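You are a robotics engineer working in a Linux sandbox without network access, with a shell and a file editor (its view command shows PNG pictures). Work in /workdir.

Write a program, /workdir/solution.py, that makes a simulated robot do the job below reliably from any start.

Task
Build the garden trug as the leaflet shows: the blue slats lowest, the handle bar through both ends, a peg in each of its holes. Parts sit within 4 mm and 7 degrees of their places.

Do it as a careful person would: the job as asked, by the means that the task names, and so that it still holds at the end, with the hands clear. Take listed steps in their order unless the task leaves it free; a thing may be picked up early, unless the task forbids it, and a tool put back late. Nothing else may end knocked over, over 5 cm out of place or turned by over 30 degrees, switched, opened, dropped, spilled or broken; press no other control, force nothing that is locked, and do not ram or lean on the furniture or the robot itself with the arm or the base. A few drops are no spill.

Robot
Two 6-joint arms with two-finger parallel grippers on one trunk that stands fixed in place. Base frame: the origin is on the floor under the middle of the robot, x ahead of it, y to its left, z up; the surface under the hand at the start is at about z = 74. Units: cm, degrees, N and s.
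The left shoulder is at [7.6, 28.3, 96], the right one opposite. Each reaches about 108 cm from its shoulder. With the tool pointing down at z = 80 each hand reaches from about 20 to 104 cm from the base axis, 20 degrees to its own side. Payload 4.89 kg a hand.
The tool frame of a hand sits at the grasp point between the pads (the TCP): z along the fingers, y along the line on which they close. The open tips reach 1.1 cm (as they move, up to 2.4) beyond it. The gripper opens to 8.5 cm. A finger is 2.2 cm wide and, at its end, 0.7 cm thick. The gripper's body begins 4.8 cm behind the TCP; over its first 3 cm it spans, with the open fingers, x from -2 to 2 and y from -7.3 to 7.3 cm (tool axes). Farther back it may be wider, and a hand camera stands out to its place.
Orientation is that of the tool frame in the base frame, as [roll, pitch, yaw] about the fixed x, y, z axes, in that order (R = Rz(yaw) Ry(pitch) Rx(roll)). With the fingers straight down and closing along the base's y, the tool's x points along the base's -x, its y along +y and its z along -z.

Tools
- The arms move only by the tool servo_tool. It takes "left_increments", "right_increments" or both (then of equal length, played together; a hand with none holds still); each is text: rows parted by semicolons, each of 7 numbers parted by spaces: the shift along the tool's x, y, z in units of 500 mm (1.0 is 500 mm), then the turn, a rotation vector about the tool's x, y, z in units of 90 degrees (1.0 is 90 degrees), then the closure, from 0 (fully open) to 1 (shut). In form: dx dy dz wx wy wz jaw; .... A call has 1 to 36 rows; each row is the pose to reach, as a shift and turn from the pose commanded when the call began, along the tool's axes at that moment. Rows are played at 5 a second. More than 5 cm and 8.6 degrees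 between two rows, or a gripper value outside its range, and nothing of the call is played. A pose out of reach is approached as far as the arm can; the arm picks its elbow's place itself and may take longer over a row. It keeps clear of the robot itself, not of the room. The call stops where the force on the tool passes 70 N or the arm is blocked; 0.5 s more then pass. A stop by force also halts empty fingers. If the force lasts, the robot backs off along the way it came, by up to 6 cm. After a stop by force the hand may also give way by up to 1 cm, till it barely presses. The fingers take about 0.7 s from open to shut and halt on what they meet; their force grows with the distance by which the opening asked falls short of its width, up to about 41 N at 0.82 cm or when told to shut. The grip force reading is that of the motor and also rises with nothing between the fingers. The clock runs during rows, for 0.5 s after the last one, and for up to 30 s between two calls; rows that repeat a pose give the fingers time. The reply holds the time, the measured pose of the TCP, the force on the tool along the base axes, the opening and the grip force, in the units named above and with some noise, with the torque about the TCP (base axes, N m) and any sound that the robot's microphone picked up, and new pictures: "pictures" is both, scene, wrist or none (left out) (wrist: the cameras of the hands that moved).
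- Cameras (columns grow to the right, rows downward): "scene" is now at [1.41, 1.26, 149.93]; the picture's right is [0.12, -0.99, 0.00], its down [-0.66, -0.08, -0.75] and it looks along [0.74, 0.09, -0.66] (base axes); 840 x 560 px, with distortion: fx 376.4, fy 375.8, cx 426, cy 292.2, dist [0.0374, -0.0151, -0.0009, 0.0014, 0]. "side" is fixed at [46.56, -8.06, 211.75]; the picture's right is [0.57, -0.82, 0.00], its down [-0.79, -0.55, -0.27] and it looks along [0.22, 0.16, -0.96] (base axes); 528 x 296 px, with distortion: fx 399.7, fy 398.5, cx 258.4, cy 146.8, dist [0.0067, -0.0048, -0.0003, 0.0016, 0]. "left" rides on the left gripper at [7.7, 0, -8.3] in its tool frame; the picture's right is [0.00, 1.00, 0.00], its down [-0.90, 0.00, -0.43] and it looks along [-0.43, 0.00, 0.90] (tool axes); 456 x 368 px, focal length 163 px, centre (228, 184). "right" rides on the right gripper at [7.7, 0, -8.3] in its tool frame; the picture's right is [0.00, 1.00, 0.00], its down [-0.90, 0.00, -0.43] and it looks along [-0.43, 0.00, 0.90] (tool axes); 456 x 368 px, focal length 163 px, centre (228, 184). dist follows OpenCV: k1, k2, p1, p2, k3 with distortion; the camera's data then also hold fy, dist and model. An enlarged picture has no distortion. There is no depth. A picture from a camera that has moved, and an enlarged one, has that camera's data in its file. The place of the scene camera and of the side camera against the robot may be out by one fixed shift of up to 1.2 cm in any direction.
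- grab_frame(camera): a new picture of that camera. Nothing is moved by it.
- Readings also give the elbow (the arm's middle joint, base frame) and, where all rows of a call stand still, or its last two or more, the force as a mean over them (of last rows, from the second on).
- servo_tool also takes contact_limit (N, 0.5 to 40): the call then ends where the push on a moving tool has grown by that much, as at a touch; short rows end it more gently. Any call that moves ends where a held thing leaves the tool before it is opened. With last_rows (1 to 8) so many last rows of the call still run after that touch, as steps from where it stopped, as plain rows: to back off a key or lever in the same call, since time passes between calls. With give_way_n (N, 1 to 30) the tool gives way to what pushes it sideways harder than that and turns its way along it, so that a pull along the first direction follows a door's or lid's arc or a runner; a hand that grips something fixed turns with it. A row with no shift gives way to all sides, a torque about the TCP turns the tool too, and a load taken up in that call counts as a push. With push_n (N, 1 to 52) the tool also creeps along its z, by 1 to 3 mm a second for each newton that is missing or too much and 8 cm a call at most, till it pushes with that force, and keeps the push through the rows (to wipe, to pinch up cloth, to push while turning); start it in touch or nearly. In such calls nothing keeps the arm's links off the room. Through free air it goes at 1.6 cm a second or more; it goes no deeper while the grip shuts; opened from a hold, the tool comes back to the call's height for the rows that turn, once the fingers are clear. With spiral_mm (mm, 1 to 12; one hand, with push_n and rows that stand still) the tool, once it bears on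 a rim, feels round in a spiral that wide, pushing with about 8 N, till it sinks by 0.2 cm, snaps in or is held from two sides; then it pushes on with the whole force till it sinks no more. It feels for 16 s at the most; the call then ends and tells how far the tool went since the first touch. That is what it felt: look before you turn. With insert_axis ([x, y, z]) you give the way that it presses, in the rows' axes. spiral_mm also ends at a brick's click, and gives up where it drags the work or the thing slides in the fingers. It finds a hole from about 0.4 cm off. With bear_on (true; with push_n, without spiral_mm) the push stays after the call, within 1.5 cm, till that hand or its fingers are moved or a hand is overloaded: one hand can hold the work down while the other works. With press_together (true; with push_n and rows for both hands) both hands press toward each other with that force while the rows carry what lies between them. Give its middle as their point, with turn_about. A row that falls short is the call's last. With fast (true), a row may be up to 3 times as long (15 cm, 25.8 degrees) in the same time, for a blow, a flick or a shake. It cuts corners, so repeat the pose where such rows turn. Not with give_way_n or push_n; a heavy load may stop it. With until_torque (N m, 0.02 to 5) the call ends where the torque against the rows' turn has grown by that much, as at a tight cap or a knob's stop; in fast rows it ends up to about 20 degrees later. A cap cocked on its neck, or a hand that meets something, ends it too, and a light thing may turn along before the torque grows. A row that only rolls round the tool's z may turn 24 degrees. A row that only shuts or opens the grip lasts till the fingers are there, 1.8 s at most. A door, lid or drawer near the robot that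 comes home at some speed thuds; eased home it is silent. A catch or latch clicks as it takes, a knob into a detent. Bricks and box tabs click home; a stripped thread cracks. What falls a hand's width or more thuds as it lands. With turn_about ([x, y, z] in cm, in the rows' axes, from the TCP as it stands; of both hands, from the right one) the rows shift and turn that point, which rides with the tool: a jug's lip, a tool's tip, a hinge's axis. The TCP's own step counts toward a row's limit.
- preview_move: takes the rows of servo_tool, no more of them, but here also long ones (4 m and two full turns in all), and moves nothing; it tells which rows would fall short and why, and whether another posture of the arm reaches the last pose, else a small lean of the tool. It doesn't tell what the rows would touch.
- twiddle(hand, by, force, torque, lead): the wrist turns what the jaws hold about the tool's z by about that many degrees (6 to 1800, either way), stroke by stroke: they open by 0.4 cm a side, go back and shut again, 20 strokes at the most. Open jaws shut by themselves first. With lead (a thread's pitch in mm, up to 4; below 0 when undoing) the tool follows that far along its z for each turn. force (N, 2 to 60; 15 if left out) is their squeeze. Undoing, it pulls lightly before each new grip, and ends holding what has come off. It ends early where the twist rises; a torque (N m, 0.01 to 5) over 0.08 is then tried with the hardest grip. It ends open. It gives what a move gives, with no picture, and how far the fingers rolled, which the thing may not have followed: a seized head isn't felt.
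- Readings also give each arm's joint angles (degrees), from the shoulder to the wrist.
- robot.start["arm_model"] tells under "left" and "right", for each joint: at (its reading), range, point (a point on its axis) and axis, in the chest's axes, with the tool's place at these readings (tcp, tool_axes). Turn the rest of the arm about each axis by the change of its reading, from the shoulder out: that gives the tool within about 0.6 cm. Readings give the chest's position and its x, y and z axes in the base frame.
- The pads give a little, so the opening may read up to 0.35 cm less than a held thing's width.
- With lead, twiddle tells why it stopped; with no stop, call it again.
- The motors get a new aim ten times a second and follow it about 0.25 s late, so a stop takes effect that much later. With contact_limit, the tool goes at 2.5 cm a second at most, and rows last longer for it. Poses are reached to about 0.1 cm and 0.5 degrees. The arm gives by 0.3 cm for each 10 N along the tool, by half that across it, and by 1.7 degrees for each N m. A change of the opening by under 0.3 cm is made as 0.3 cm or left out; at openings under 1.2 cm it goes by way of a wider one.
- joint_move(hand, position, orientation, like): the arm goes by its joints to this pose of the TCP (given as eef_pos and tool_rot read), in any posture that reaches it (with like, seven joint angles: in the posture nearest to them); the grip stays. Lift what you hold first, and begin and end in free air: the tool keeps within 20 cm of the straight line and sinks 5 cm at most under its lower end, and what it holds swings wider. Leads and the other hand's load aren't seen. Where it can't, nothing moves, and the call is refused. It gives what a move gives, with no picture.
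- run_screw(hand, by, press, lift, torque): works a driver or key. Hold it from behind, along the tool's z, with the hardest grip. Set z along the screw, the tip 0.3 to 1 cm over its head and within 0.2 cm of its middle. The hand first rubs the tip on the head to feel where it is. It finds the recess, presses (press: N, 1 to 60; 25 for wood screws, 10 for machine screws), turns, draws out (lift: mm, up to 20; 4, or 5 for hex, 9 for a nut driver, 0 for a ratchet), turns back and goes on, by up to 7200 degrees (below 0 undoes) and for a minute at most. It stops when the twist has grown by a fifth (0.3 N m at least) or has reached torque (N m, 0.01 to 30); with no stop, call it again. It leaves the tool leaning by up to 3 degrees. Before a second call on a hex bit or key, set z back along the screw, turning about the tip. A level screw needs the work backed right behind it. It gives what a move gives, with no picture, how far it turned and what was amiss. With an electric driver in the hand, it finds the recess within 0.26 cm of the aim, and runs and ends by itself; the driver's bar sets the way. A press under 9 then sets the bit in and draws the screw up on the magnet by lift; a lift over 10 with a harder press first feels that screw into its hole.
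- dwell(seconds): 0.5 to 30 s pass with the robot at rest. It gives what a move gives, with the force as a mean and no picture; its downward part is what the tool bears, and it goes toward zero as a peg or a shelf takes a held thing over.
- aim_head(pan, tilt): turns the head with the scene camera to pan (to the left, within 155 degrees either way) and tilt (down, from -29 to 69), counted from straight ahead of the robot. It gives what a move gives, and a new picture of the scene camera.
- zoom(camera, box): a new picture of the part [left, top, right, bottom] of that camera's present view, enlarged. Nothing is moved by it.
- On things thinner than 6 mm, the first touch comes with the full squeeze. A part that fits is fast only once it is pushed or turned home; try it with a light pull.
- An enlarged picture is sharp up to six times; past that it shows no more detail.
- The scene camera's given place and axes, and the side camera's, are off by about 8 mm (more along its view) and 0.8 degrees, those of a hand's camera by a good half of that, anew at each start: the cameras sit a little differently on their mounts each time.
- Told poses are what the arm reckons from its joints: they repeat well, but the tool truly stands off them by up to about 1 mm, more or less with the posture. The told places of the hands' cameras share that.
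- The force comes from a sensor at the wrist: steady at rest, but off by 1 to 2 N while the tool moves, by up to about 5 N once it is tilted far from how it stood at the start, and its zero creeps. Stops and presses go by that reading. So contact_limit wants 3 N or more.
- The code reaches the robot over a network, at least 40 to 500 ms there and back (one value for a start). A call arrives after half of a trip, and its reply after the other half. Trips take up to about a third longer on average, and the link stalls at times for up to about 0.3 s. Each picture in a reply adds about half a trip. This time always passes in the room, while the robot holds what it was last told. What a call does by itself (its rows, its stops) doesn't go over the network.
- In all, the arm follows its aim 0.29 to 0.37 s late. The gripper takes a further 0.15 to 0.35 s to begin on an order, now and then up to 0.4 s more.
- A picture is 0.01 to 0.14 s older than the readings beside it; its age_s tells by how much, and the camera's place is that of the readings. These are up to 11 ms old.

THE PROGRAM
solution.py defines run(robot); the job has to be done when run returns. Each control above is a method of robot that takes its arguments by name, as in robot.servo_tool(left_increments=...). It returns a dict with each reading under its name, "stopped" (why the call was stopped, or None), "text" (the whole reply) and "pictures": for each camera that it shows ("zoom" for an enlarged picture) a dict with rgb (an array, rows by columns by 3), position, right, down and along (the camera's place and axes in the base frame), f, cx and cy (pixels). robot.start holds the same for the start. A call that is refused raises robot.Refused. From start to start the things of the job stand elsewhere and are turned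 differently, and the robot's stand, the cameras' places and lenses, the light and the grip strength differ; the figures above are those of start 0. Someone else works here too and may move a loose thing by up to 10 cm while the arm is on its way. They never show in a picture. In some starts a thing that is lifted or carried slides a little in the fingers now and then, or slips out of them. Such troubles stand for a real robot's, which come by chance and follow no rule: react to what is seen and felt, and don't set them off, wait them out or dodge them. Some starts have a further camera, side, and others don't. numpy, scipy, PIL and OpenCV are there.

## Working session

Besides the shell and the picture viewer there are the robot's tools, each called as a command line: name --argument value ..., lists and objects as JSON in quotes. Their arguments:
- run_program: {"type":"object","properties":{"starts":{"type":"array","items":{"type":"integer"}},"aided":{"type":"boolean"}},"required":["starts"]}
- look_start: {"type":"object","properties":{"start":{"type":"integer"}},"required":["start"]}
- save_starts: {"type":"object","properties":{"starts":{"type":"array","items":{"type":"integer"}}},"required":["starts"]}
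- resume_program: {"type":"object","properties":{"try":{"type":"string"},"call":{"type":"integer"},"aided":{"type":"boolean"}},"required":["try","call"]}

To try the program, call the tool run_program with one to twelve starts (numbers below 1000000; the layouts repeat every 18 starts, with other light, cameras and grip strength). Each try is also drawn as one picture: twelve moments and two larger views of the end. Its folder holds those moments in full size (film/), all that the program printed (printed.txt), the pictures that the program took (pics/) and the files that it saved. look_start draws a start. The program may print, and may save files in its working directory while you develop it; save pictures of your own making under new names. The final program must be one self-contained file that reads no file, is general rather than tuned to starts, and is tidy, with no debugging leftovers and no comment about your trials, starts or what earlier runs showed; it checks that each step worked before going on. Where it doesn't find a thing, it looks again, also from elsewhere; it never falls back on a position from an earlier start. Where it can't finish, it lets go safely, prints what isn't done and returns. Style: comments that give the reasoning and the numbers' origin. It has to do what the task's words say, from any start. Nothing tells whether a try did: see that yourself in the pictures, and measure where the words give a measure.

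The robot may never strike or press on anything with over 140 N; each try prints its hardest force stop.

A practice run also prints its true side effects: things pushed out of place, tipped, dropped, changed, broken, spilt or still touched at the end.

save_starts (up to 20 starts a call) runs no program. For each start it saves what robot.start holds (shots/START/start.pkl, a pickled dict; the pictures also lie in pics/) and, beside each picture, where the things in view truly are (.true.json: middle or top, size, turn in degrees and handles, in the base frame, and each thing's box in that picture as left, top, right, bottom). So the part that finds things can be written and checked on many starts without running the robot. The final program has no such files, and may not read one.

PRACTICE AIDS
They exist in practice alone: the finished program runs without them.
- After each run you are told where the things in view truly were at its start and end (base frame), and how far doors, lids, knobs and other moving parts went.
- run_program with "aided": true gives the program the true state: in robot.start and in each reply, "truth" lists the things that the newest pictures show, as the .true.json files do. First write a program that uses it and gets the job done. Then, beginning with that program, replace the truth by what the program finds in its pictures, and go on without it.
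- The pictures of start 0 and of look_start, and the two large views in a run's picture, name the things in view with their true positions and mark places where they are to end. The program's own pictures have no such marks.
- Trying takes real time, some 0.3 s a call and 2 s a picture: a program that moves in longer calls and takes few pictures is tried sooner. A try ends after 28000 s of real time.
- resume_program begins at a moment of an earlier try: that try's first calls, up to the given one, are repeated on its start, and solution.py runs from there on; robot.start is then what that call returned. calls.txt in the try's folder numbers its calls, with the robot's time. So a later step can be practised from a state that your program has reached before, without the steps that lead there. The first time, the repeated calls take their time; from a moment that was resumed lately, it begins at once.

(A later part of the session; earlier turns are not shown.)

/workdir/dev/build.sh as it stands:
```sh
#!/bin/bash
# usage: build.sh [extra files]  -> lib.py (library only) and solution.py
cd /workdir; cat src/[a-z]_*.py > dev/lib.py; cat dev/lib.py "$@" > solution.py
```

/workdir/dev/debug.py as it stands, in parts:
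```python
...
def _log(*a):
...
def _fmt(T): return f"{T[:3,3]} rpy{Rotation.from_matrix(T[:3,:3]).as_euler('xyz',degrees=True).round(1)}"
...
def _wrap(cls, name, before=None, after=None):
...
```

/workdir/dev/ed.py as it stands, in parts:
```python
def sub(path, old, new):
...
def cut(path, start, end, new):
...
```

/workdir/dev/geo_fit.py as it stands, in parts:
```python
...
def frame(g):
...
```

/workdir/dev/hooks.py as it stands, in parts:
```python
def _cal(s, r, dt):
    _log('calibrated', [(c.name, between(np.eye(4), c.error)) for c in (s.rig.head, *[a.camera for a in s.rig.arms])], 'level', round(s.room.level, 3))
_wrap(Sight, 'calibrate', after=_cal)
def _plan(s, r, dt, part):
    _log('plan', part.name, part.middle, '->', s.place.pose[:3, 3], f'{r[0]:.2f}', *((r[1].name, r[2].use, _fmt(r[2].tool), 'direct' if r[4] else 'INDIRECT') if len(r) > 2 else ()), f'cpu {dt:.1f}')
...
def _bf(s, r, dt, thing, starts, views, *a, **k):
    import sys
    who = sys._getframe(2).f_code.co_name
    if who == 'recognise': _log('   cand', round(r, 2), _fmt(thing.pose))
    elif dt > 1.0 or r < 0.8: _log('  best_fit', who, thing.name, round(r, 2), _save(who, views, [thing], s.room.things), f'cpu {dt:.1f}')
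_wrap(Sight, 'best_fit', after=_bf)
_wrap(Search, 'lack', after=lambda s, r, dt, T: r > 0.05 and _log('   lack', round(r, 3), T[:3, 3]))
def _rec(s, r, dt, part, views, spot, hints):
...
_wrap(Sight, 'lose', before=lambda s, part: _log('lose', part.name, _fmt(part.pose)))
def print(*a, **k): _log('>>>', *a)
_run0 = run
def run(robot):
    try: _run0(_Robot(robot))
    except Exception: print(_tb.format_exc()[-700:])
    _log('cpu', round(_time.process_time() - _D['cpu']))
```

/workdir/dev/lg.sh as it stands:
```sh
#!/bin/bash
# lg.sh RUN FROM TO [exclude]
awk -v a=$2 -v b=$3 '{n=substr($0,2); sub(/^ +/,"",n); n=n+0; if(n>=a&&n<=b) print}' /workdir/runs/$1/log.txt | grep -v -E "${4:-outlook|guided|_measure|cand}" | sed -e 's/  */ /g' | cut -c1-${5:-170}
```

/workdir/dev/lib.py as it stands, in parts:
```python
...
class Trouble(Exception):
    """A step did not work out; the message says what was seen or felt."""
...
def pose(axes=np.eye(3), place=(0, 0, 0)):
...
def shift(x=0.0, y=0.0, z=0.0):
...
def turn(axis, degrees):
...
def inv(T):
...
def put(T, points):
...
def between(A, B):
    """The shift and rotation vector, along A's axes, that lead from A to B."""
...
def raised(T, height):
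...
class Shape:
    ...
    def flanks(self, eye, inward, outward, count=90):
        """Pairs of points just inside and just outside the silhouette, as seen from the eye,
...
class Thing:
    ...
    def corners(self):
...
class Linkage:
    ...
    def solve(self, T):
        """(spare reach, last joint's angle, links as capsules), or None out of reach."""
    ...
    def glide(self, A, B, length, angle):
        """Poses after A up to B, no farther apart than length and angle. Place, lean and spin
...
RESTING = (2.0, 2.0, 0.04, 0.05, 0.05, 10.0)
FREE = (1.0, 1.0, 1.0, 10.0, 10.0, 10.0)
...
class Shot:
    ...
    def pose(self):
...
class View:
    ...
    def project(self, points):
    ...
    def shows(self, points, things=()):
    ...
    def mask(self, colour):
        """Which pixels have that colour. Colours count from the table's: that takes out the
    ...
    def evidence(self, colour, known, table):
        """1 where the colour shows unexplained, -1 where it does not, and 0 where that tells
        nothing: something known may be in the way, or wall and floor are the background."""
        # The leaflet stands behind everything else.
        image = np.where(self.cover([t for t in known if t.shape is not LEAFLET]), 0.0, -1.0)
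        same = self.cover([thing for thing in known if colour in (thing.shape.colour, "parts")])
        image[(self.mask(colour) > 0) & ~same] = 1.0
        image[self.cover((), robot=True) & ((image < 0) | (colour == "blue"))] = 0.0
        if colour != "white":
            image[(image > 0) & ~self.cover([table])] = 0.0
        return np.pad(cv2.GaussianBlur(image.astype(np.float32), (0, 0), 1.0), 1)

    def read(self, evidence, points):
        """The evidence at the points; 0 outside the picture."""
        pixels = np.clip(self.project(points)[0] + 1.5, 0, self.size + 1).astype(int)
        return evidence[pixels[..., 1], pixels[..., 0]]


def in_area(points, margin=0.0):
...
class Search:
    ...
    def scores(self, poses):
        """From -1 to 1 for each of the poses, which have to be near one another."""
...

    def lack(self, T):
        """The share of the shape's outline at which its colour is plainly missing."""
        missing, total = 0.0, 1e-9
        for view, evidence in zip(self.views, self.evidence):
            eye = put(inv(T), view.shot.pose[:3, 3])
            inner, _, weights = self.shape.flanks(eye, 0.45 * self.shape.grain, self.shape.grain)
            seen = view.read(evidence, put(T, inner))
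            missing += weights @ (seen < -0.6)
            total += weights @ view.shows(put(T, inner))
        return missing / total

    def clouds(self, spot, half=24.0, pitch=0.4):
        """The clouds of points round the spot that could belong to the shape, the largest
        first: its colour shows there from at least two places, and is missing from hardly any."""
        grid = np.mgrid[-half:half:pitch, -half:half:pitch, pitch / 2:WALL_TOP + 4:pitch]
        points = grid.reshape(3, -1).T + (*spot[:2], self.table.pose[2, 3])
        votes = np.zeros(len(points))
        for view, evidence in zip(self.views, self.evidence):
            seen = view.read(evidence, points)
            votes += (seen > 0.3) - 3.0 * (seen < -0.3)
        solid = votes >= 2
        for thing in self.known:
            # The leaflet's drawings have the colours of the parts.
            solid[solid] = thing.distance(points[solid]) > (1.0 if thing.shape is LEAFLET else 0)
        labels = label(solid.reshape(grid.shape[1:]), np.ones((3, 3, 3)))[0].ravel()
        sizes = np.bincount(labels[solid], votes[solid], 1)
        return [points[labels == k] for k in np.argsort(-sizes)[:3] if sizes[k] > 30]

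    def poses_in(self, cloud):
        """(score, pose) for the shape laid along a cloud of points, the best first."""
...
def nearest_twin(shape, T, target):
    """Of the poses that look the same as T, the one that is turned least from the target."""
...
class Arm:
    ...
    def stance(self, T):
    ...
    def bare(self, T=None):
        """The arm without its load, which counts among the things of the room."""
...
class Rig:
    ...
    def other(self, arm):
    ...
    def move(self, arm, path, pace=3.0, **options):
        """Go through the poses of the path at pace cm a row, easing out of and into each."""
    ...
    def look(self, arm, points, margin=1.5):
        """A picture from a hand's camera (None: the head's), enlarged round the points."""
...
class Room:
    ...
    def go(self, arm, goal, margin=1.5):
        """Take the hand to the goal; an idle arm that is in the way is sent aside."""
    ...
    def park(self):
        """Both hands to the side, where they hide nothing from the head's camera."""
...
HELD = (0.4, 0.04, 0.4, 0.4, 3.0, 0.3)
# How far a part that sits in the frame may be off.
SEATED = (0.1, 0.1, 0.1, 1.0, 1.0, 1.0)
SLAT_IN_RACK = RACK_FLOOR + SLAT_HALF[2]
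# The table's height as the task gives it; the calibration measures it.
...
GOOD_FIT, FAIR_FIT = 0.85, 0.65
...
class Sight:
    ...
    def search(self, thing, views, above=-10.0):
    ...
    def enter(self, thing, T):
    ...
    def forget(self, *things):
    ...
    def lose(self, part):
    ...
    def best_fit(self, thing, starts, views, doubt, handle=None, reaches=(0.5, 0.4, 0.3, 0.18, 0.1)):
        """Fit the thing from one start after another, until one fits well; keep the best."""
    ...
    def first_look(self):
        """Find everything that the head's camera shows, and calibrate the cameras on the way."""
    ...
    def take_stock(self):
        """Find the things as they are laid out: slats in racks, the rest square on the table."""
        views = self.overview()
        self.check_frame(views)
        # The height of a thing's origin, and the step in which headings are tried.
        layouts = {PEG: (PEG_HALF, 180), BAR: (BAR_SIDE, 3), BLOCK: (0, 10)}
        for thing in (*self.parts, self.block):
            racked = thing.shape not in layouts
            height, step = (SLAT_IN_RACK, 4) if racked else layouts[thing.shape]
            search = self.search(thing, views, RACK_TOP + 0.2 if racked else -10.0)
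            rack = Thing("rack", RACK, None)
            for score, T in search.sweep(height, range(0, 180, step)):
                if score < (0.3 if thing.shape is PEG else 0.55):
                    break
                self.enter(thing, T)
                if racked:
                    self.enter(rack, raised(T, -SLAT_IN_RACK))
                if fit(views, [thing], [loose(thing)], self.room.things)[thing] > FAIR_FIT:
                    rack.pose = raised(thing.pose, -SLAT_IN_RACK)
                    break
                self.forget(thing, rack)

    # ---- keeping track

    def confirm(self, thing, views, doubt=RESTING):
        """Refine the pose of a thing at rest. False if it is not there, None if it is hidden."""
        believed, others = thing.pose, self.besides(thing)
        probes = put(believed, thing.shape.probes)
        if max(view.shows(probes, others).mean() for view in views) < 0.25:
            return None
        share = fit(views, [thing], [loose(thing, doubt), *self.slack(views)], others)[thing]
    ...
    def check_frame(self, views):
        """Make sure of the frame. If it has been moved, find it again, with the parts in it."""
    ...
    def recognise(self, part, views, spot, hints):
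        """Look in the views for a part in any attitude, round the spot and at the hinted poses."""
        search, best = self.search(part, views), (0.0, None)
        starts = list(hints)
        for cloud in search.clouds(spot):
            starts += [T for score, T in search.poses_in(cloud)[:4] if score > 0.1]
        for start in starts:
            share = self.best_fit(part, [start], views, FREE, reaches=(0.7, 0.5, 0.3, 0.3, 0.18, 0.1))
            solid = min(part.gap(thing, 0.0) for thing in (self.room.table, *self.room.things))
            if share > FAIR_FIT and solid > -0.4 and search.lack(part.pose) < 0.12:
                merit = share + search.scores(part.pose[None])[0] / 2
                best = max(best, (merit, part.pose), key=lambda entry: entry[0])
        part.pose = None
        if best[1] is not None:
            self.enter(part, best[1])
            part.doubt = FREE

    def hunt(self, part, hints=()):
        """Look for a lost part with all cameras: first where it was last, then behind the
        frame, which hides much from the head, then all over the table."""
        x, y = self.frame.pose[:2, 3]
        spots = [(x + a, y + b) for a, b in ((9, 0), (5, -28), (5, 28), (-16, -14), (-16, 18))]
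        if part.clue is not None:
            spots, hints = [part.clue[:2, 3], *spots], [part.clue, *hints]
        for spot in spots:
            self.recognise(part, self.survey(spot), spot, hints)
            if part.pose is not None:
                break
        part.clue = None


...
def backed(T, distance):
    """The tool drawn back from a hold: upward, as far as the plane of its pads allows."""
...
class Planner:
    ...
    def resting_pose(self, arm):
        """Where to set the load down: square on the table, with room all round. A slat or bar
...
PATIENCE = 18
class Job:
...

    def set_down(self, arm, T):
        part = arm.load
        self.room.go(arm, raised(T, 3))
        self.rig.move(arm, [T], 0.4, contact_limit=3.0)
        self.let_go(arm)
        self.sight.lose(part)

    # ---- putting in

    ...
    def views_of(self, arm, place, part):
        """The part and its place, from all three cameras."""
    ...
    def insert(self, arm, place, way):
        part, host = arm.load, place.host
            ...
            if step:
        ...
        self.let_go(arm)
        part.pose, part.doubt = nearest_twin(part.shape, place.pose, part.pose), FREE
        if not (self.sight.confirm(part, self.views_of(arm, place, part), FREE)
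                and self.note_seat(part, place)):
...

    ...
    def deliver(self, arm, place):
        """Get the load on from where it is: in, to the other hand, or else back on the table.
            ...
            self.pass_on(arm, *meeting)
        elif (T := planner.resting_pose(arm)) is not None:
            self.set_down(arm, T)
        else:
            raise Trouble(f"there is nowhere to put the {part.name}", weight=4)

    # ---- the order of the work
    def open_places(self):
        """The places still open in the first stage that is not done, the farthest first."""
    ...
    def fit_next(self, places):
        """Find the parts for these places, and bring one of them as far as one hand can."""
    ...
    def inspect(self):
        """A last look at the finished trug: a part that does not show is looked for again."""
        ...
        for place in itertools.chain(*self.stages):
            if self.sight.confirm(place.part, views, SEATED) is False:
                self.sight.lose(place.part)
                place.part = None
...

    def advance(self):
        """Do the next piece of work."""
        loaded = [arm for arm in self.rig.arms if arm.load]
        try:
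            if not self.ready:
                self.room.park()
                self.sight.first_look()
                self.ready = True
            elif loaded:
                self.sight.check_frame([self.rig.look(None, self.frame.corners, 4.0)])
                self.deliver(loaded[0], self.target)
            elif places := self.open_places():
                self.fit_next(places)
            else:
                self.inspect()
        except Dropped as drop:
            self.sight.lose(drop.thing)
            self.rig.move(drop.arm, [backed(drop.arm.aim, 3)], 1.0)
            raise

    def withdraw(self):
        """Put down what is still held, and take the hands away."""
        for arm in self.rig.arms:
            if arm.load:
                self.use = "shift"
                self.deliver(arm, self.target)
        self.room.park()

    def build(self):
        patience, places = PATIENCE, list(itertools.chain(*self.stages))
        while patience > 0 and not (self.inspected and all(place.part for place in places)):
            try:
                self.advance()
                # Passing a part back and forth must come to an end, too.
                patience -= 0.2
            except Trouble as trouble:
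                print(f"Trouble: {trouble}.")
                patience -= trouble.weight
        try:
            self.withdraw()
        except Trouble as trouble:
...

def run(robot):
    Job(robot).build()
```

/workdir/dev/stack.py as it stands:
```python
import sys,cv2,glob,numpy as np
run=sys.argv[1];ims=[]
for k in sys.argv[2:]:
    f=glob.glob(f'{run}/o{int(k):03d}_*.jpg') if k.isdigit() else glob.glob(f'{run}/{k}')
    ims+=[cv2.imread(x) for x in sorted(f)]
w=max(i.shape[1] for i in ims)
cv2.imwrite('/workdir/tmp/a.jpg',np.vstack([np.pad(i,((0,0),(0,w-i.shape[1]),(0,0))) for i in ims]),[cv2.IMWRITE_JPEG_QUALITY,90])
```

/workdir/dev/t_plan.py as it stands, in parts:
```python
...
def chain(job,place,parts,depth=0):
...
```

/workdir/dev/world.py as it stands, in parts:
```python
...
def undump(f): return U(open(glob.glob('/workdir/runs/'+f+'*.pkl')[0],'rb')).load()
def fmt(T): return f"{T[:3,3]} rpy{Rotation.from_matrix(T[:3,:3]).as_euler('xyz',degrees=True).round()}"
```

```bash
cd /workdir/dev; cat > /tmp/e2.py <<'E'
from ed import *
cut('c','''    def lack(self, T):''','''    def clouds(self''','''    def lack(self, T):
        """The share of the shape's outline at which nothing hides it and yet its colour is missing."""
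        missing, shown, whole = 0.0, 0.0, 1e-9
        for view in self.views:
            eye = put(inv(T), view.shot.pose[:3, 3])
            inner, _, weights = self.shape.flanks(eye, 0.45 * self.shape.grain, self.shape.grain)
            whole += weights.sum()
            weights = weights * view.shows(put(T, inner), self.known)
            missing += weights @ (view.read(soft(view.mask(self.shape.colour)), put(T, inner)) < 0.2)
            shown += weights.sum()
        return missing / max(shown, whole / 10)

''')
sub('c','''        return np.pad(cv2.GaussianBlur(image.astype(np.float32), (0, 0), 1.0), 1)

    def read(self, evidence, points):
        """The evidence at the points; 0 outside the picture."""
        pixels = np.clip(self.project(points)[0] + 1.5, 0, self.size + 1).astype(int)
        return evidence[pixels[..., 1], pixels[..., 0]]

''','''        return soft(image)

    def read(self, image, points):
        """The values of a softened image at the points; 0 outside the picture."""
        pixels = np.clip(self.project(points)[0] + 1.5, 0, self.size + 1).astype(int)
        return image[pixels[..., 1], pixels[..., 0]]


def soft(image):
    """The image blurred by a pixel, within a border of zeros."""
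    return np.pad(cv2.GaussianBlur(image.astype(np.float32), (0, 0), 1.0), 1)

''')
sub('f','''# How far a part that sits in the frame may be off.
SEATED = (0.1, 0.1, 0.1, 1.0, 1.0, 1.0)
''','''# How far a part may be off that has been measured from all sides, or has been put in its seat.
STEADY = (0.2, 0.2, 0.2, 1.5, 1.5, 1.5)
''')
cut('f','''                self.enter(thing, T)
                if racked:''','''    # ---- keeping track''','''                self.enter(thing, T)
                if racked:
                    self.enter(rack, raised(T, -SLAT_IN_RACK))
                starts = (T @ turn("z", yaw) @ shift(y=aside) for aside in (0, -0.4, 0.4)
                          for yaw in (0, -2, 2, -4, 4))
                if self.best_fit(thing, starts, views, RESTING) > FAIR_FIT:
                    rack.pose = raised(thing.pose, -SLAT_IN_RACK)
                    break
                self.forget(thing, rack)

''')
cut('f','''        starts = list(hints)
        for cloud''','''    def hunt(self''','''        starts = [(T, STEADY) for T in hints]
        for cloud in search.clouds(spot):
            starts += [(T, FREE) for score, T in search.poses_in(cloud)[:4] if score > 0.1]
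        for start, doubt in starts:
            share = self.best_fit(part, [start], views, doubt, reaches=(0.7, 0.5, 0.3, 0.3, 0.18, 0.1))
            # A part rests on something, and does not pass through anything.
            gap = min(part.gap(thing, 1.0) for thing in (self.room.table, *self.room.things))
            if gap > -0.5 and share > (FAIR_FIT if gap < 0.3 else GOOD_FIT):
                lack = search.lack(part.pose)
                merit = share - 2 * lack + search.scores(part.pose[None])[0] / 2
                if lack < 0.12 and merit > best[0]:
                    best = (merit, part.pose)
        part.pose = None
        if best[1] is not None:
            self.enter(part, best[1])
            part.doubt = STEADY

''')
sub('h','''    def set_down(self, arm, T):
        part = arm.load
        self.room.go(arm, raised(T, 3))
''','''    def set_down(self, arm, T):
        """Put the load down with the tool at T or, without a T, on whatever is right below it."""
        part = arm.load
        if T is None:
            T = raised(arm.aim, self.room.level - part.corners[:, 2].min())
        else:
            self.room.go(arm, raised(T, 3))
''')
sub('h','''        part.pose, part.doubt = nearest_twin(part.shape, place.pose, part.pose), FREE
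        if not (self.sight.confirm(part, self.views_of(arm, place, part), FREE)''','''        part.pose = nearest_twin(part.shape, place.pose, part.pose)
        if not (self.sight.confirm(part, self.views_of(arm, place, part), STEADY)''')
sub('h','''        elif (T := planner.resting_pose(arm)) is not None:
            self.set_down(arm, T)
        else:
            raise Trouble(f"there is nowhere to put the {part.name}", weight=4)
''','''        else:
            self.set_down(arm, planner.resting_pose(arm) if self.tries <= 5 else None)
''')
sub('h','''            if self.sight.confirm(place.part, views, SEATED) is False:
''','''            if self.sight.search(place.part, views).lack(place.part.pose) > 0.3:
''')
cut('h','''    def advance(self):''','''def run(robot)''','''    def advance(self):
        """Do the next piece of work."""
        loaded = [arm for arm in self.rig.arms if arm.load]
        if not self.ready:
            self.room.park()
            self.sight.first_look()
            self.ready = True
        elif loaded:
            self.sight.check_frame([self.rig.look(None, self.frame.corners, 4.0)])
            self.deliver(loaded[0], self.target)
        elif places := self.open_places():
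            self.fit_next(places)
        else:
            self.inspect()

    def attempt(self, step, *arguments):
        """Take a step and report what goes wrong in it. Returns the patience that it has cost."""
        try:
            try:
                step(*arguments)
            except Dropped as drop:
                self.sight.lose(drop.thing)
                self.rig.move(drop.arm, [backed(drop.arm.aim, 3)], 1.0)
                raise
        except Exception as trouble:
            print(f"Trouble: {trouble}.")
            return getattr(trouble, "weight", 3)
        # Passing a part back and forth has to come to an end, too.
        return 0.2

    def build(self):
        patience, places = PATIENCE, list(itertools.chain(*self.stages))
        while patience > 0 and not (self.inspected and all(place.part for place in places)):
            patience -= self.attempt(self.advance)
        # Whatever is still held is put down, and the hands are taken away.
        for arm, self.tries in itertools.product(self.rig.arms, (3, 5)):
            if arm.load:
                self.attempt(self.deliver, arm, self.target)
        self.attempt(self.room.park)
        for place in places:
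            if place.part is None:
                print(f"Not done: {place.name}.")


''')
sub('/workdir/dev/hooks.py','''def _cal(s, r, dt):
    _log('calibrated', [(c.name, between(np.eye(4), c.error)) for c in (s.rig.head, *[a.camera for a in s.rig.arms])], 'level', round(s.room.level, 3))
_wrap(Sight, 'calibrate', after=_cal)
''','')
sub('/workdir/dev/hooks.py','''def print(*a, **k): _log('>>>', *a)''','''def print(*a, **k):
    import sys
    _log('>>>', *a)
    e = sys.exc_info()[1]
    if e is not None and not isinstance(e, Trouble): _log('>>>', _tb.format_exc()[-900:])''')
sub('/workdir/dev/hooks.py','''    elif dt > 1.0 or r < 0.8:''','''    elif dt > 1.0 or r < 0.8 or who == 'take_stock':''')
sub('/workdir/dev/hooks.py','''_log('  best_fit', who, thing.name, round(r, 2), ''','''_log('  best_fit', who, thing.name, round(r, 2), _fmt(thing.pose), ''')
sub('/workdir/dev/hooks.py','''r > 0.05 and _log('   lack', round(r, 3), T[:3, 3]))''','''r > 0.03 and _log('   lack', s.shape.colour, round(r, 3), T[:3, 3]))''')
E
PYTHONPATH=. python3 /tmp/e2.py; ./build.sh dev/debug.py dev/hooks.py; cd ..; python3 -c "import ast;ast.parse(open('solution.py').read())"; python3 -m pyflakes dev/lib.py 2>&1 | head
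```

```text
python3.13: No module named pyflakes
```

run_program --starts '[4,5,1,9,14,7]'

```text
start 4: the program ran to its end; ended at 1594 s after 594 calls; force stops 0; side effects: none; picture: runs/011_start4/film.png
truly, at the start (base frame, cm): trug frame middle [73.1, 17.5, 83.0], turned -93.0 degrees; side slat middle [74.6, 47.5, 76.5], turned -90.0 degrees; side slat middle [74.6, -7.5, 76.5], turned -90.0 degrees; side slat middle [79.4, 47.5, 76.5], turned -90.0 degrees; side slat middle [79.4, -7.5, 76.5], turned -90.0 degrees; handle bar middle [56.6, -0.9, 75.0], turned 68.0 degrees; locking peg middle [83.6, 33.2, 76.5], turned 52.0 degrees; locking peg middle [85.1, 3.0, 76.5], turned 136.0 degrees
truly, at the end (base frame, cm): trug frame middle [73.1, 17.5, 83.0], turned -93.0 degrees; side slat middle [77.8, 17.3, 77.1], turned 87.0 degrees; side slat middle [68.4, 17.7, 77.1], turned -93.0 degrees; side slat middle [77.8, 17.3, 80.9], turned 87.0 degrees; side slat middle [68.3, 17.7, 80.9], turned -93.0 degrees; handle bar middle [73.1, 17.5, 88.9], turned -93.0 degrees; locking peg middle [83.6, 33.2, 76.5], turned 52.0 degrees; locking peg middle [73.8, 30.5, 89.6], turned 88.0 degrees
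[137] >>> Trouble: the blue slat slipped out of the left hand.
[166] >>> Trouble: the right arm has no clear way.
[169] >>> Trouble: the right arm has no clear way.
[172] >>> Trouble: the right arm has no clear way.
[322] >>> Trouble: the bar slipped out of the left hand.
[534] >>> Trouble: there is nothing to be seen that makes a peg in the bar.
[594] >>> Trouble: there is nothing to be seen that makes a peg in the bar.
[594] >>> Not done: a peg in the bar.

start 5: the program ran to its end; ended at 799 s after 301 calls; force stops 0; side effects: none; picture: runs/011_start5/film.png
truly, at the start (base frame, cm): trug frame middle [78.7, 16.1, 83.0], turned -87.0 degrees; side slat middle [74.6, 42.5, 76.5], turned -90.0 degrees; side slat middle [74.6, -12.5, 76.5], turned -90.0 degrees; side slat middle [79.4, 42.5, 76.5], turned -90.0 degrees; side slat middle [79.4, -12.5, 76.5], turned -90.0 degrees; handle bar middle [54.9, 21.4, 75.0], turned 88.0 degrees; locking peg middle [83.0, -4.7, 76.5], turned 93.0 degrees; locking peg middle [64.2, 8.3, 76.5], turned -134.0 degrees
truly, at the end (base frame, cm): trug frame middle [78.7, 16.1, 83.0], turned -87.0 degrees; side slat middle [83.4, 16.4, 77.1], turned 93.0 degrees; side slat middle [73.9, 15.9, 77.1], turned 93.0 degrees; side slat middle [83.3, 16.3, 80.9], turned 93.0 degrees; side slat middle [74.0, 15.9, 80.9], turned 93.0 degrees; handle bar middle [78.6, 16.1, 88.9], turned -87.0 degrees; locking peg middle [78.0, 29.0, 89.6], turned 60.0 degrees; locking peg middle [79.3, 3.0, 89.6], turned 156.0 degrees

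start 1: the program ran to its end; ended at 624 s after 283 calls; force stops 0; side effects: none; picture: runs/011_start1/film.png
truly, at the start (base frame, cm): trug frame middle [86.0, 20.8, 83.0], turned -112.0 degrees; side slat middle [84.6, 47.5, 76.5], turned -90.0 degrees; side slat middle [84.6, -7.5, 76.5], turned -90.0 degrees; side slat middle [89.4, 47.5, 76.5], turned -90.0 degrees; side slat middle [89.4, -7.5, 76.5], turned -90.0 degrees; handle bar middle [65.8, 19.7, 75.0], turned -74.0 degrees; locking peg middle [95.0, -5.8, 76.5], turned -10.0 degrees; locking peg middle [66.4, -10.7, 76.5], turned 166.0 degrees
truly, at the end (base frame, cm): trug frame middle [86.0, 20.8, 83.0], turned -112.0 degrees; side slat middle [90.4, 19.1, 77.1], turned 68.0 degrees; side slat middle [81.6, 22.5, 77.1], turned -112.0 degrees; side slat middle [90.4, 19.0, 80.9], turned -112.0 degrees; side slat middle [64.0, -6.0, 75.9], turned 90.0 degrees; handle bar middle [65.8, 19.7, 75.0], turned -74.0 degrees; locking peg middle [95.0, -5.8, 76.5], turned -10.0 degrees; locking peg middle [72.6, -9.3, 76.5], turned 38.0 degrees
[212] >>> Trouble: the frame is not to be seen.
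[216] >>> Trouble: the frame is not to be seen.
[220] >>> Trouble: the frame is not to be seen.
[224] >>> Trouble: the frame is not to be seen.
[228] >>> Trouble: the frame is not to be seen.
[232] >>> Trouble: the frame is not to be seen.
[236] >>> Trouble: the frame is not to be seen.
[240] >>> Trouble: the frame is not to be seen.
[244] >>> Trouble: the frame is not to be seen.
[248] >>> Trouble: the frame is not to be seen.
[252] >>> Trouble: the frame is not to be seen.
[256] >>> Trouble: the frame is not to be seen.
[260] >>> Trouble: the frame is not to be seen.
[264] >>> Trouble: the frame is not to be seen.
[268] >>> Trouble: the frame is not to be seen.
[272] >>> Trouble: the frame is not to be seen.
[276] >>> Trouble: the frame is not to be seen.
[283] >>> Not done: a plain slat on a blue one.
[283] >>> Not done: the bar through both ends.
[283] >>> Not done: a peg in the bar.
[283] >>> Not done: a peg in the bar.

start 9: the program ran to its end; ended at 1055 s after 447 calls; force stops 0; side effects: none; picture: runs/011_start9/film.png
truly, at the start (base frame, cm): trug frame middle [91.1, 17.6, 83.0], turned -83.0 degrees; side slat middle [89.6, 47.5, 76.5], turned -90.0 degrees; side slat middle [89.6, -7.5, 76.5], turned -90.0 degrees; side slat middle [94.4, 47.5, 76.5], turned -90.0 degrees; side slat middle [94.4, -7.5, 76.5], turned -90.0 degrees; handle bar middle [70.4, 22.8, 75.0], turned 84.0 degrees; locking peg middle [78.6, 15.5, 76.5], turned -129.0 degrees; locking peg middle [83.3, -13.5, 76.5], turned -171.0 degrees
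truly, at the end (base frame, cm): trug frame middle [91.1, 17.6, 83.0], turned -82.0 degrees; side slat middle [95.7, 18.3, 77.1], turned -82.0 degrees; side slat middle [86.4, 17.0, 77.1], turned -83.0 degrees; side slat middle [95.7, 18.2, 80.9], turned 98.0 degrees; side slat middle [86.4, 17.0, 80.9], turned -82.0 degrees; handle bar middle [91.1, 17.5, 88.9], turned 97.0 degrees; locking peg middle [89.4, 30.4, 89.6], turned 165.0 degrees; locking peg middle [92.8, 4.7, 89.6], turned -120.0 degrees
[ 84] >>> Trouble: the blue slat slipped out of the right hand.
[248] >>> Trouble: the bar slipped out of the left hand.
[394] >>> Trouble: no hand can get at the blue slat.
[419] >>> Trouble: no hand can get at the blue slat.
[433] >>> Trouble: no hand can get at the blue slat.
[447] >>> Trouble: no hand can get at the blue slat.
[447] >>> Not done: a blue slat in its groove.

start 14: the program ran to its end; ended at 460 s after 238 calls; force stops 0; side effects: none; picture: runs/011_start14/film.png
truly, at the start (base frame, cm): trug frame middle [86.4, 22.0, 83.0], turned -101.0 degrees; side slat middle [84.6, 47.5, 76.5], turned -90.0 degrees; side slat middle [84.6, -7.5, 76.5], turned -90.0 degrees; side slat middle [89.4, 47.5, 76.5], turned -90.0 degrees; side slat middle [89.4, -7.5, 76.5], turned -90.0 degrees; handle bar middle [67.4, 30.5, 75.0], turned 98.0 degrees; locking peg middle [74.3, 21.7, 76.5], turned 32.0 degrees; locking peg middle [75.4, 3.8, 76.5], turned -93.0 degrees
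truly, at the end (base frame, cm): trug frame middle [86.4, 22.0, 83.0], turned -101.0 degrees; side slat middle [91.0, 21.2, 77.1], turned -101.0 degrees; side slat middle [81.8, 23.0, 77.1], turned -101.0 degrees; side slat middle [91.0, 21.2, 80.9], turned -102.0 degrees; side slat middle [63.9, 0.8, 75.9], turned 90.0 degrees; handle bar middle [67.4, 30.5, 75.0], turned 98.0 degrees; locking peg middle [74.3, 21.7, 76.5], turned 32.0 degrees; locking peg middle [75.4, 3.8, 76.5], turned -93.0 degrees
[ 60] >>> Trouble: the blue slat does not sit in its place.
[171] >>> Trouble: the frame is not to be seen.
[175] >>> Trouble: the frame is not to be seen.
[179] >>> Trouble: the frame is not to be seen.
[183] >>> Trouble: the frame is not to be seen.
[187] >>> Trouble: the frame is not to be seen.
[191] >>> Trouble: the frame is not to be seen.
[195] >>> Trouble: the frame is not to be seen.
[199] >>> Trouble: the frame is not to be seen.
[203] >>> Trouble: the frame is not to be seen.
[207] >>> Trouble: the frame is not to be seen.
[211] >>> Trouble: the frame is not to be seen.
[215] >>> Trouble: the frame is not to be seen.
[219] >>> Trouble: the frame is not to be seen.
[223] >>> Trouble: the frame is not to be seen.
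[227] >>> Trouble: the frame is not to be seen.
[231] >>> Trouble: the frame is not to be seen.
[238] >>> Not done: a plain slat on a blue one.
[238] >>> Not done: the bar through both ends.
[238] >>> Not done: a peg in the bar.
[238] >>> Not done: a peg in the bar.

start 7: the program ran to its end; ended at 809 s after 323 calls; force stops 0; side effects: none; picture: runs/011_start7/film.png
truly, at the start (base frame, cm): trug frame middle [74.0, 12.6, 83.0], turned -93.0 degrees; side slat middle [74.6, 37.5, 76.5], turned -90.0 degrees; side slat middle [74.6, -17.5, 76.5], turned -90.0 degrees; side slat middle [79.4, 37.5, 76.5], turned -90.0 degrees; side slat middle [79.4, -17.5, 76.5], turned -90.0 degrees; handle bar middle [60.8, 19.8, 75.0], turned -104.0 degrees; locking peg middle [83.1, 1.3, 76.5], turned 67.0 degrees; locking peg middle [60.7, -2.2, 76.5], turned -81.0 degrees
truly, at the end (base frame, cm): trug frame middle [73.9, 12.6, 83.0], turned -93.0 degrees; side slat middle [78.6, 12.4, 77.1], turned 87.0 degrees; side slat middle [69.3, 12.8, 77.1], turned -93.0 degrees; side slat middle [78.6, 12.3, 80.9], turned 87.0 degrees; side slat middle [69.3, 12.7, 80.9], turned -93.0 degrees; handle bar middle [73.9, 12.5, 88.9], turned -93.0 degrees; locking peg middle [73.2, -0.4, 89.6], turned 45.0 degrees; locking peg middle [74.5, 25.5, 89.6], turned 41.0 degrees
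[196] >>> Trouble: the bar is not where it was.
```

```bash
cd /workdir; dev/lg.sh 011_start1 195 217 'guided|cand'; echo; dev/lg.sh 011_start14 55 62 'guided|cand'; dev/lg.sh 011_start14 150 176 'guided|cand'; ls runs/011_start1 runs/011_start14 | grep pkl
```

```text
[195 508s] took right 0.91 [ 0. 0.3 -0.2]
[197 511s] meeting ('[64.88 -6.14 85.88] rpy[-180. 4.9 -119.9]', '[-6. 0. 1.99] rpy[180. 0. 180.]') cpu 0.6
[197 511s] route right [[65.0, -6.0, 86.0]] cpu 0.2
[206 532s] took left 0.91 [ 0.3 -0.3 0.5]
[209 536s] lack wood 0.21 [86.12 20.78 74.01]
[212 536s] fit o030_check_frame.jpg frame 0.38 d0.50 [86.68 20.94 74.03] rpy[-0. -0. 65.2]
[212 536s] fit o031_check_frame.jpg frame 0.33 d0.35 [88.56 24.96 74.03] rpy[-0. -0. 63.3]
[212 536s] fit o032_check_frame.jpg frame 0.27 d0.14 [87.6 19.86 74.02] rpy[-0. 0. 55.3]
[212 536s] fit o033_check_frame.jpg frame 0.27 d0.37 [86.32 28.5 74.03] rpy[-0. -0. 93.2]
[212 536s] >>> Trouble: the frame is not to be seen.
[213 536s] lack wood 0.21 [86.13 20.78 74.01]
[216 536s] fit o034_check_frame.jpg frame 0.47 d0.55 [86.83 21.17 74.03] rpy[ 0. 0. 64.8]
[216 536s] fit o035_check_frame.jpg frame 0.36 d0.21 [88.54 24.96 74.03] rpy[-0. 0. 63.6]
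[216 536s] fit o036_check_frame.jpg frame 0.25 d0.21 [87.62 19.83 74.03] rpy[ 0. -0. 55.7]
[216 536s] fit o037_check_frame.jpg frame 0.25 d0.70 [86.42 28.41 74.03] rpy[ 0. 0. 91.9]
[216 536s] >>> Trouble: the frame is not to be seen.
[217 536s] lack wood 0.21 [86.13 20.78 74.01]

[ 60 143s] fit o016_confirm.jpg blue slat 0.90 d0.05 [91.05 21.16 77.08] rpy[ 0.4 0. 78.6]
[ 60 143s] lack blue 0.157 [91.05 21.16 77.08]
[ 60 143s] lose blue slat [91.03 21.13 77.06] rpy[-0. 0. 78.5]
[ 60 143s] >>> Trouble: the blue slat does not sit in its place.
[151 345s] fit o027_confirm.jpg plain slat 0.99 d0.25 [89.39 -7.54 76.43] rpy[-0. 0. 90.]
[154 352s] took right 0.88 [0.7 0. 2. ]
[156 354s] meeting ('[64.89 -6.18 85.87] rpy[-179.9 5. -120. ]', '[-6. 0. 1.99] rpy[180. 0. 180.]') cpu 0.6
[156 354s] route right [[84.0, -10.0, 86.0], [65.0, -6.0, 86.0]] cpu 0.4
[165 376s] took left 0.88 [-0.4 -0.1 -0.1]
[168 380s] fit o028_confirm.jpg frame 0.71 d0.17 [86.53 22.07 73.96] rpy[-0. 0.1 78.8]
[168 380s] lack wood 0.144 [86.53 22.07 73.96]
[171 380s] fit o029_check_frame.jpg frame 0.41 d0.65 [87.3 24.18 73.97] rpy[-0. -0. 83.3]
[171 380s] fit o030_check_frame.jpg frame 0.44 d0.63 [86.91 24.29 73.97] rpy[-0. 0. 79.1]
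[171 380s] fit o031_check_frame.jpg frame 0.23 d0.81 [87.57 24.86 73.97] rpy[ 0. 0. 99.6]
[171 380s] fit o032_check_frame.jpg frame 0.33 d0.54 [86.57 17.54 73.97] rpy[ 0. -0. 83.]
[171 380s] >>> Trouble: the frame is not to be seen.
[172 380s] fit o033_confirm.jpg frame 0.70 d0.17 [86.52 22.07 73.96] rpy[-0. 0.1 78.8]
[172 380s] lack wood 0.144 [86.52 22.07 73.96]
[175 380s] fit o034_check_frame.jpg frame 0.38 d0.62 [87.28 24.17 73.97] rpy[ 0. -0. 83.3]
[175 380s] fit o035_check_frame.jpg frame 0.46 d0.67 [86.9 24.31 73.97] rpy[-0. 0. 79.3]
[175 380s] fit o036_check_frame.jpg frame 0.29 d0.62 [87.29 24.92 73.97] rpy[ 0. 0. 98.9]
[175 380s] fit o037_check_frame.jpg frame 0.32 d0.50 [86.55 17.54 73.97] rpy[ 0. -0. 83.]
[175 380s] >>> Trouble: the frame is not to be seen.
[176 380s] fit o038_confirm.jpg frame 0.71 d0.17 [86.53 22.07 73.96] rpy[-0. 0.1 78.8]
[176 380s] lack wood 0.144 [86.53 22.07 73.96]
d0045_rec.pkl
d0056_rec.pkl
d0067_rec.pkl
d0079_rec.pkl
d0091_rec.pkl
d0126_route.pkl
d0276_route.pkl
d0079_rec.pkl
d0084_route.pkl
d0231_route.pkl
```

```bash
cd /workdir; python3 dev/stack.py runs/011_start14 16 28; grep -h "lack" runs/011_*/log.txt | sed -e 's/  */ /g' | awk '{print $(NF-4),$(NF-3)}' | sort | uniq -c | sort -k2,2 -k3,3n | head -100 | tr '\n' ';'
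```

```text
      1 0.037 [83.33;      1 0.042 [90.34;      1 0.09 [86.28;      1 0.112 [86.12;      1 0.114 [83.14;      1 0.118 [;      1 0.227 [;      1 blue 0.034;      1 blue 0.049;      1 blue 0.05;      1 blue 0.053;      2 blue 0.061;      1 blue 0.064;      1 blue 0.07;      1 blue 0.076;      1 blue 0.077;      1 blue 0.082;      1 blue 0.084;      1 blue 0.091;      1 blue 0.107;      4 blue 0.109;      1 blue 0.111;      1 blue 0.142;      1 blue 0.147;      1 blue 0.157;      1 blue 0.164;      1 blue 0.185;      1 blue 0.207;      1 blue 0.228;      1 blue 0.244;      1 blue 0.254;      1 blue 0.263;      1 blue 0.391;      2 red 0.035;      1 red 0.038;      1 red 0.1;      2 red 0.102;      1 red 0.111;      2 red 0.113;      1 red 0.127;      1 red 0.276;      1 wood 0.044;      1 wood 0.049;      1 wood 0.104;     16 wood 0.144;      1 wood 0.151;      1 wood 0.171;     17 wood 0.21;      1 wood 0.427;
```

View /workdir/tmp/a.jpg

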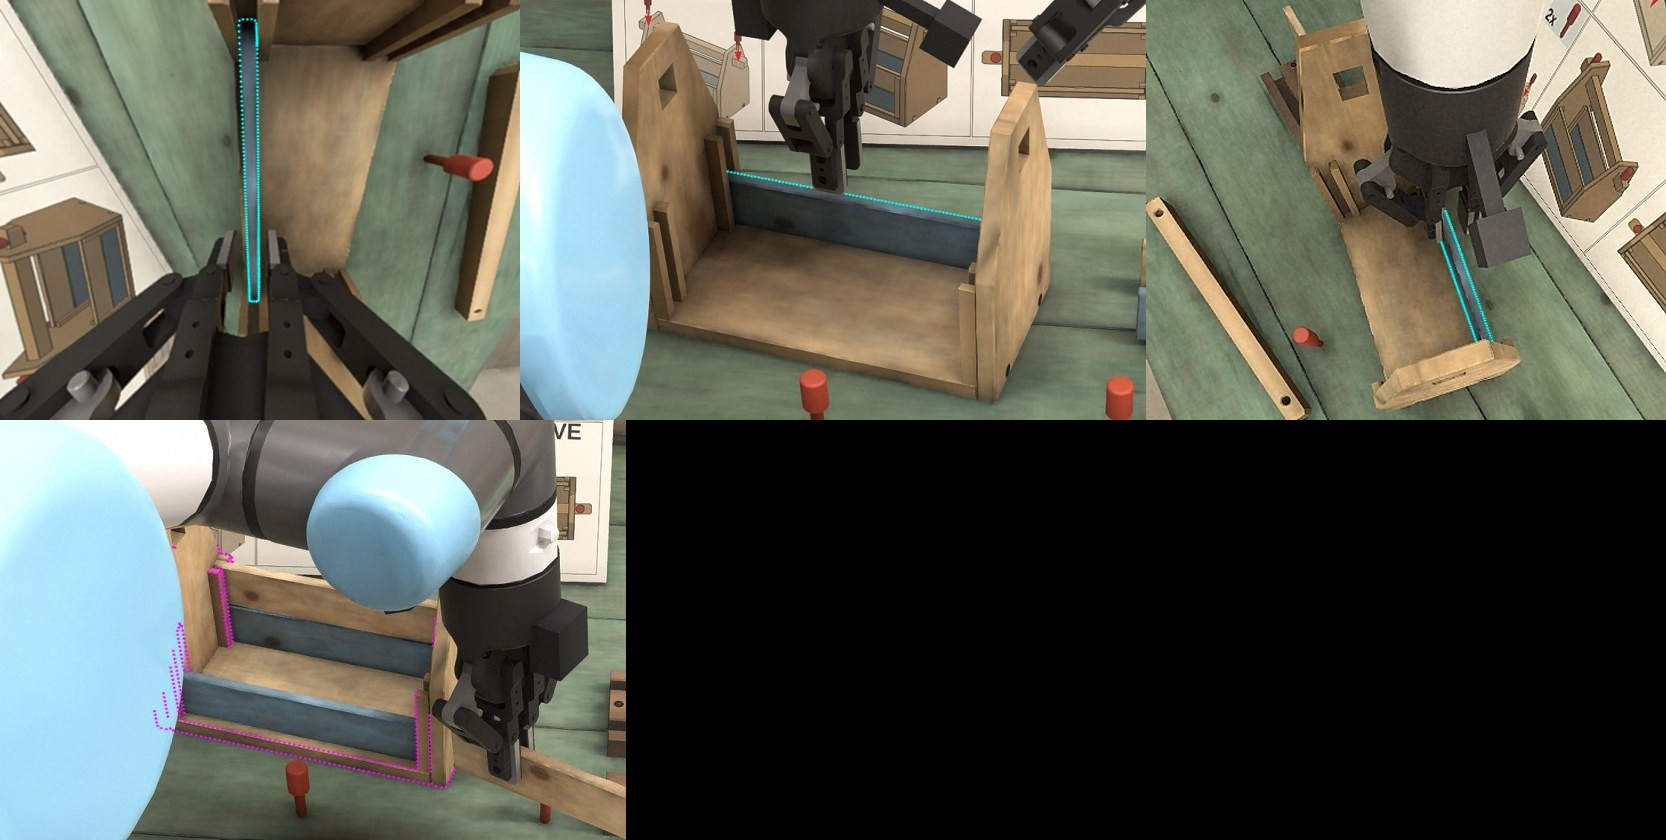

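```bash
cd /workdir; dev/lg.sh 011_start4 30 100 'outlook|guided|_measure|measured' | head -40; dev/lg.sh 011_start4 134 185 'outlook|guided|_measure|measured' | head -50; ls runs/011_start4 | grep pkl
```

```text
[ 32 82s] best_fit take_stock blue slat 0.97 [74.62 47.45 76.5 ] rpy[ 0. 0. 90.] o004_take_stock.jpg cpu 0.1
[ 32 82s] best_fit take_stock blue slat 0.98 [74.61 -7.61 76.49] rpy[-0. -0. 90.] o005_take_stock.jpg cpu 0.1
[ 32 82s] best_fit take_stock bar 1.0 [56.62 -0.86 74.99] rpy[-0. 0. 67.7] o006_take_stock.jpg cpu 0.1
[ 32 82s] best_fit take_stock plain slat 0.99 [79.4 47.44 76.5 ] rpy[-0. 0. 90.] o007_take_stock.jpg cpu 0.1
[ 32 82s] best_fit take_stock plain slat 0.99 [79.36 -7.49 76.5 ] rpy[ 0. -0. 89.9] o008_take_stock.jpg cpu 0.1
[ 32 82s] best_fit take_stock peg 0.98 [85.12 2.99 76.5 ] rpy[ 0. -0. -9.4] o009_take_stock.jpg cpu 0.1
[ 32 82s] best_fit take_stock block 1.0 [65.99 -4.99 74. ] rpy[-0. -0. 90.1] o010_take_stock.jpg cpu 0.1
[ 46 132s] RECOGNISE peg [82.04 17.49] False o011_recognise.jpg cpu 2.1
[ 58 169s] RECOGNISE peg [ 78.04 -10.51] False o012_recognise.jpg cpu 0.5
[ 69 200s] RECOGNISE peg [78.04 45.49] False o013_recognise.jpg cpu 0.5
[ 81 238s] RECOGNISE peg [57.04 3.49] False o014_recognise.jpg cpu 0.5
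[ 92 271s] RECOGNISE peg [57.04 35.49] False o015_recognise.jpg cpu 0.5
[ 92 271s] plan blue slat [74.64 47.45 76.5 ] -> [77.74 17.26 77.1 ] 4.40 left fit [2. 0. 1.99] rpy[180. 0. 180.] direct cpu 0.8
[ 92 271s] plan blue slat [74.75 -7.63 76.47] -> [77.74 17.26 77.1 ] 4.66 left fit [2. 0. 1.99] rpy[180. 0. 180.] direct cpu 0.8
[ 98 288s] fit o016_confirm.jpg blue slat 0.97 d0.04 [74.61 47.47 76.5 ] rpy[ 0. 0. 90.]
[134 372s] took left 0.89 [-0.6 1. 0.4]
[135 374s] route left [[75.0, -10.0, 102.0], [60.0, 7.0, 92.0], [68.0, 16.0, 92.0]] cpu 1.7
[136 380s] TEXT heard: thud
[136 380s] lose blue slat [66.17 2.47 94.11] rpy[ 0. -0.1 -92.6]
[137 383s] >>> Trouble: the blue slat slipped out of the left hand.
[142 394s] lack wood 0.104 [56.66 -0.86 74.98]
[153 426s] cand 0.3 [66.16 2.46 94.14] rpy[ -0.5 -0.2 -92.9]
[153 426s] cand 0.36 [68.65 17.75 76.84] rpy[ 0.5 -0.7 87.7]
[153 426s] cand 0.82 [62.49 3.66 76.02] rpy[ 90.7 -8.3 158.1]
[153 426s] cand 0.82 [62.49 3.66 76.02] rpy[ 90.7 -8.3 158.1]
[153 426s] cand 0.82 [62.49 3.66 76.02] rpy[ 90.7 -8.3 158.1]
[153 426s] cand 0.82 [62.49 3.66 76.02] rpy[ 90.7 -8.3 158.1]
[153 426s] RECOGNISE blue slat [66.17 2.47] [62.49 3.66 76.02] rpy[ 90.7 -8.3 158.1] o021_recognise.jpg cpu 3.3
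[153 426s] plan blue slat [62.49 3.66 76.02] -> [68.38 17.73 77.11] 11.18 left pass [-7. -1.89 0. ] rpy[ 90. 0. 180.] INDIRECT cpu 0.1
[158 436s] fit o022_confirm.jpg blue slat 0.92 d0.21 [62.5 3.63 75.88] rpy[-91.6 8.1 -21.8]
[161 444s] took left 3.79 [-0.2 1.1 1.5]
[163 447s] meeting ('[51.65 1.28 84.42] rpy[ 135. 0.1 -120.3]', '[-0. 0. 1.99] rpy[180. 0. 180.]') cpu 0.5
[163 447s] route left [[51.0, 6.0, 88.0], [46.0, 6.0, 88.0], [49.0, 4.0, 88.0], [52.0, 1.0, 84.0]] cpu 2.2
[166 461s] route right None cpu 5.0
[166 461s] route right None cpu 5.9
[166 461s] >>> Trouble: the right arm has no clear way.
[167 461s] meeting ('[51.65 1.28 84.42] rpy[ 135. 0.1 -120.3]', '[-0. 0. 1.99] rpy[180. 0. 180.]') cpu 0.3
[167 461s] route left [[52.0, 1.0, 84.0]] cpu 0.1
[169 476s] route right None cpu 4.9
[169 476s] route right None cpu 5.4
[169 476s] >>> Trouble: the right arm has no clear way.
[170 476s] meeting ('[51.65 1.28 84.42] rpy[ 135. 0.1 -120.3]', '[-0. 0. 1.99] rpy[180. 0. 180.]') cpu 0.4
[170 476s] route left [[52.0, 1.0, 84.0]] cpu 0.1
[172 490s] route right None cpu 4.7
[172 490s] route right None cpu 5.1
[172 490s] >>> Trouble: the right arm has no clear way.
[173 490s] resting [53.97 15. 76.46] rpy[180. 0.4 -89.9] cpu 0.0
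[173 490s] route left [[54.0, 15.0, 79.0]] cpu 0.2
[177 511s] lose blue slat [54.02 21.98 74.59] rpy[-89.9 -0.3 90. ]
d0046_rec.pkl
d0058_rec.pkl
d0069_rec.pkl
d0081_rec.pkl
d0092_rec.pkl
d0153_rec.pkl
d0166_route.pkl
d0169_route.pkl
d0172_route.pkl
d0192_rec.pkl
d0339_rec.pkl
```

```bash
cd /workdir; cp runs/011_start4/o011_recognise.jpg tmp/a.jpg; cd dev; cat > t_a.py <<'E'
from world import *
d=undump('011_start4/d0166');job=d['job'];arm=d['arm'];goal=d['goal'];room=job.room;oth=job.rig.other(arm)
print(fmt(arm.aim),fmt(goal),arm.opening)
for T in (arm.aim,goal):
    st=arm.stance(T);print(room.gap(arm,st,[oth.bare()],1.5),room.gap(arm,st,[],1.5),arm.linkage.solve(T)[:2],st.gap(oth.bare(),9),[(t.name,s.name,round(s.gap(t,2),2)) for t in room.things for s in st.hand if s.gap(t,2)<2])
for T in arm.linkage.glide(arm.aim,goal,4,10):
    s=arm.linkage.solve(T);print(fmt(T),s and np.round(s[:2],1),s and round(room.gap(arm,arm.stance(T),[oth.bare()],1.5),2))
E
python3 t_a.py
```

```text
[ 45. -48. 108.] rpy[180.   0. 180.] [49.7 10.5 88. ] rpy[-135.   -0. -120.] 2.71
0.6654487264091529 0.6654487264091529 (np.float64(36.4536147362056), np.float64(-28.58521586447125)) 9.0 []
1.467565950438534 1.5 (np.float64(24.679003827154844), np.float64(-9.170394397572311)) 3.967565950438534 []
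[ 45.3 -44.3 106.7] rpy[-178.    2. -176.] [ 38.6 -26.8] 1.5
[ 45.6 -40.7 105.5] rpy[-177.    4. -172.] [ 40.4 -24.6] 1.5
[ 45.9 -37.  104.2] rpy[-174.    6. -168.] [ 42. -22.] 1.5
[ 46.2 -33.4 103. ] rpy[-172.    8. -164.] [ 43.1 -19.2] 1.5
[ 46.5 -29.7 101.7] rpy[-169.    9. -160.] [ 43.8 -16.5] 1.5
[ 46.8 -26.1 100.5] rpy[-166.   10. -156.] [ 44. -14.] 1.5
[ 47.1 -22.4  99.2] rpy[-163.   11. -152.] [ 43.8 -11.9] 1.5
[ 47.4 -18.8  98. ] rpy[-160.   11. -148.] [ 43.1 -10.1] 1.5
[ 47.7 -15.1  96.7] rpy[-157.   11. -144.] [42.  -8.8] 1.04
[ 48.  -11.5  95.5] rpy[-154.   10. -140.] [40.4 -7.9] -0.94
[48.3 -7.8 94.2] rpy[-150.    9. -136.] [38.5 -7.4] -1.11
[48.6 -4.1 93. ] rpy[-147.    8. -133.] [36.2 -7.3] -0.8
[48.8 -0.5 91.7] rpy[-144.    6. -129.] [33.6 -7.4] -2.63
[49.1  3.2 90.5] rpy[-141.    4. -126.] [30.9 -7.8] -3.79
[49.4  6.8 89.2] rpy[-138.    2. -123.] [27.9 -8.4] -1.91
[49.7 10.5 88. ] rpy[-135.   -0. -120.] [24.7 -9.2] 1.47
```

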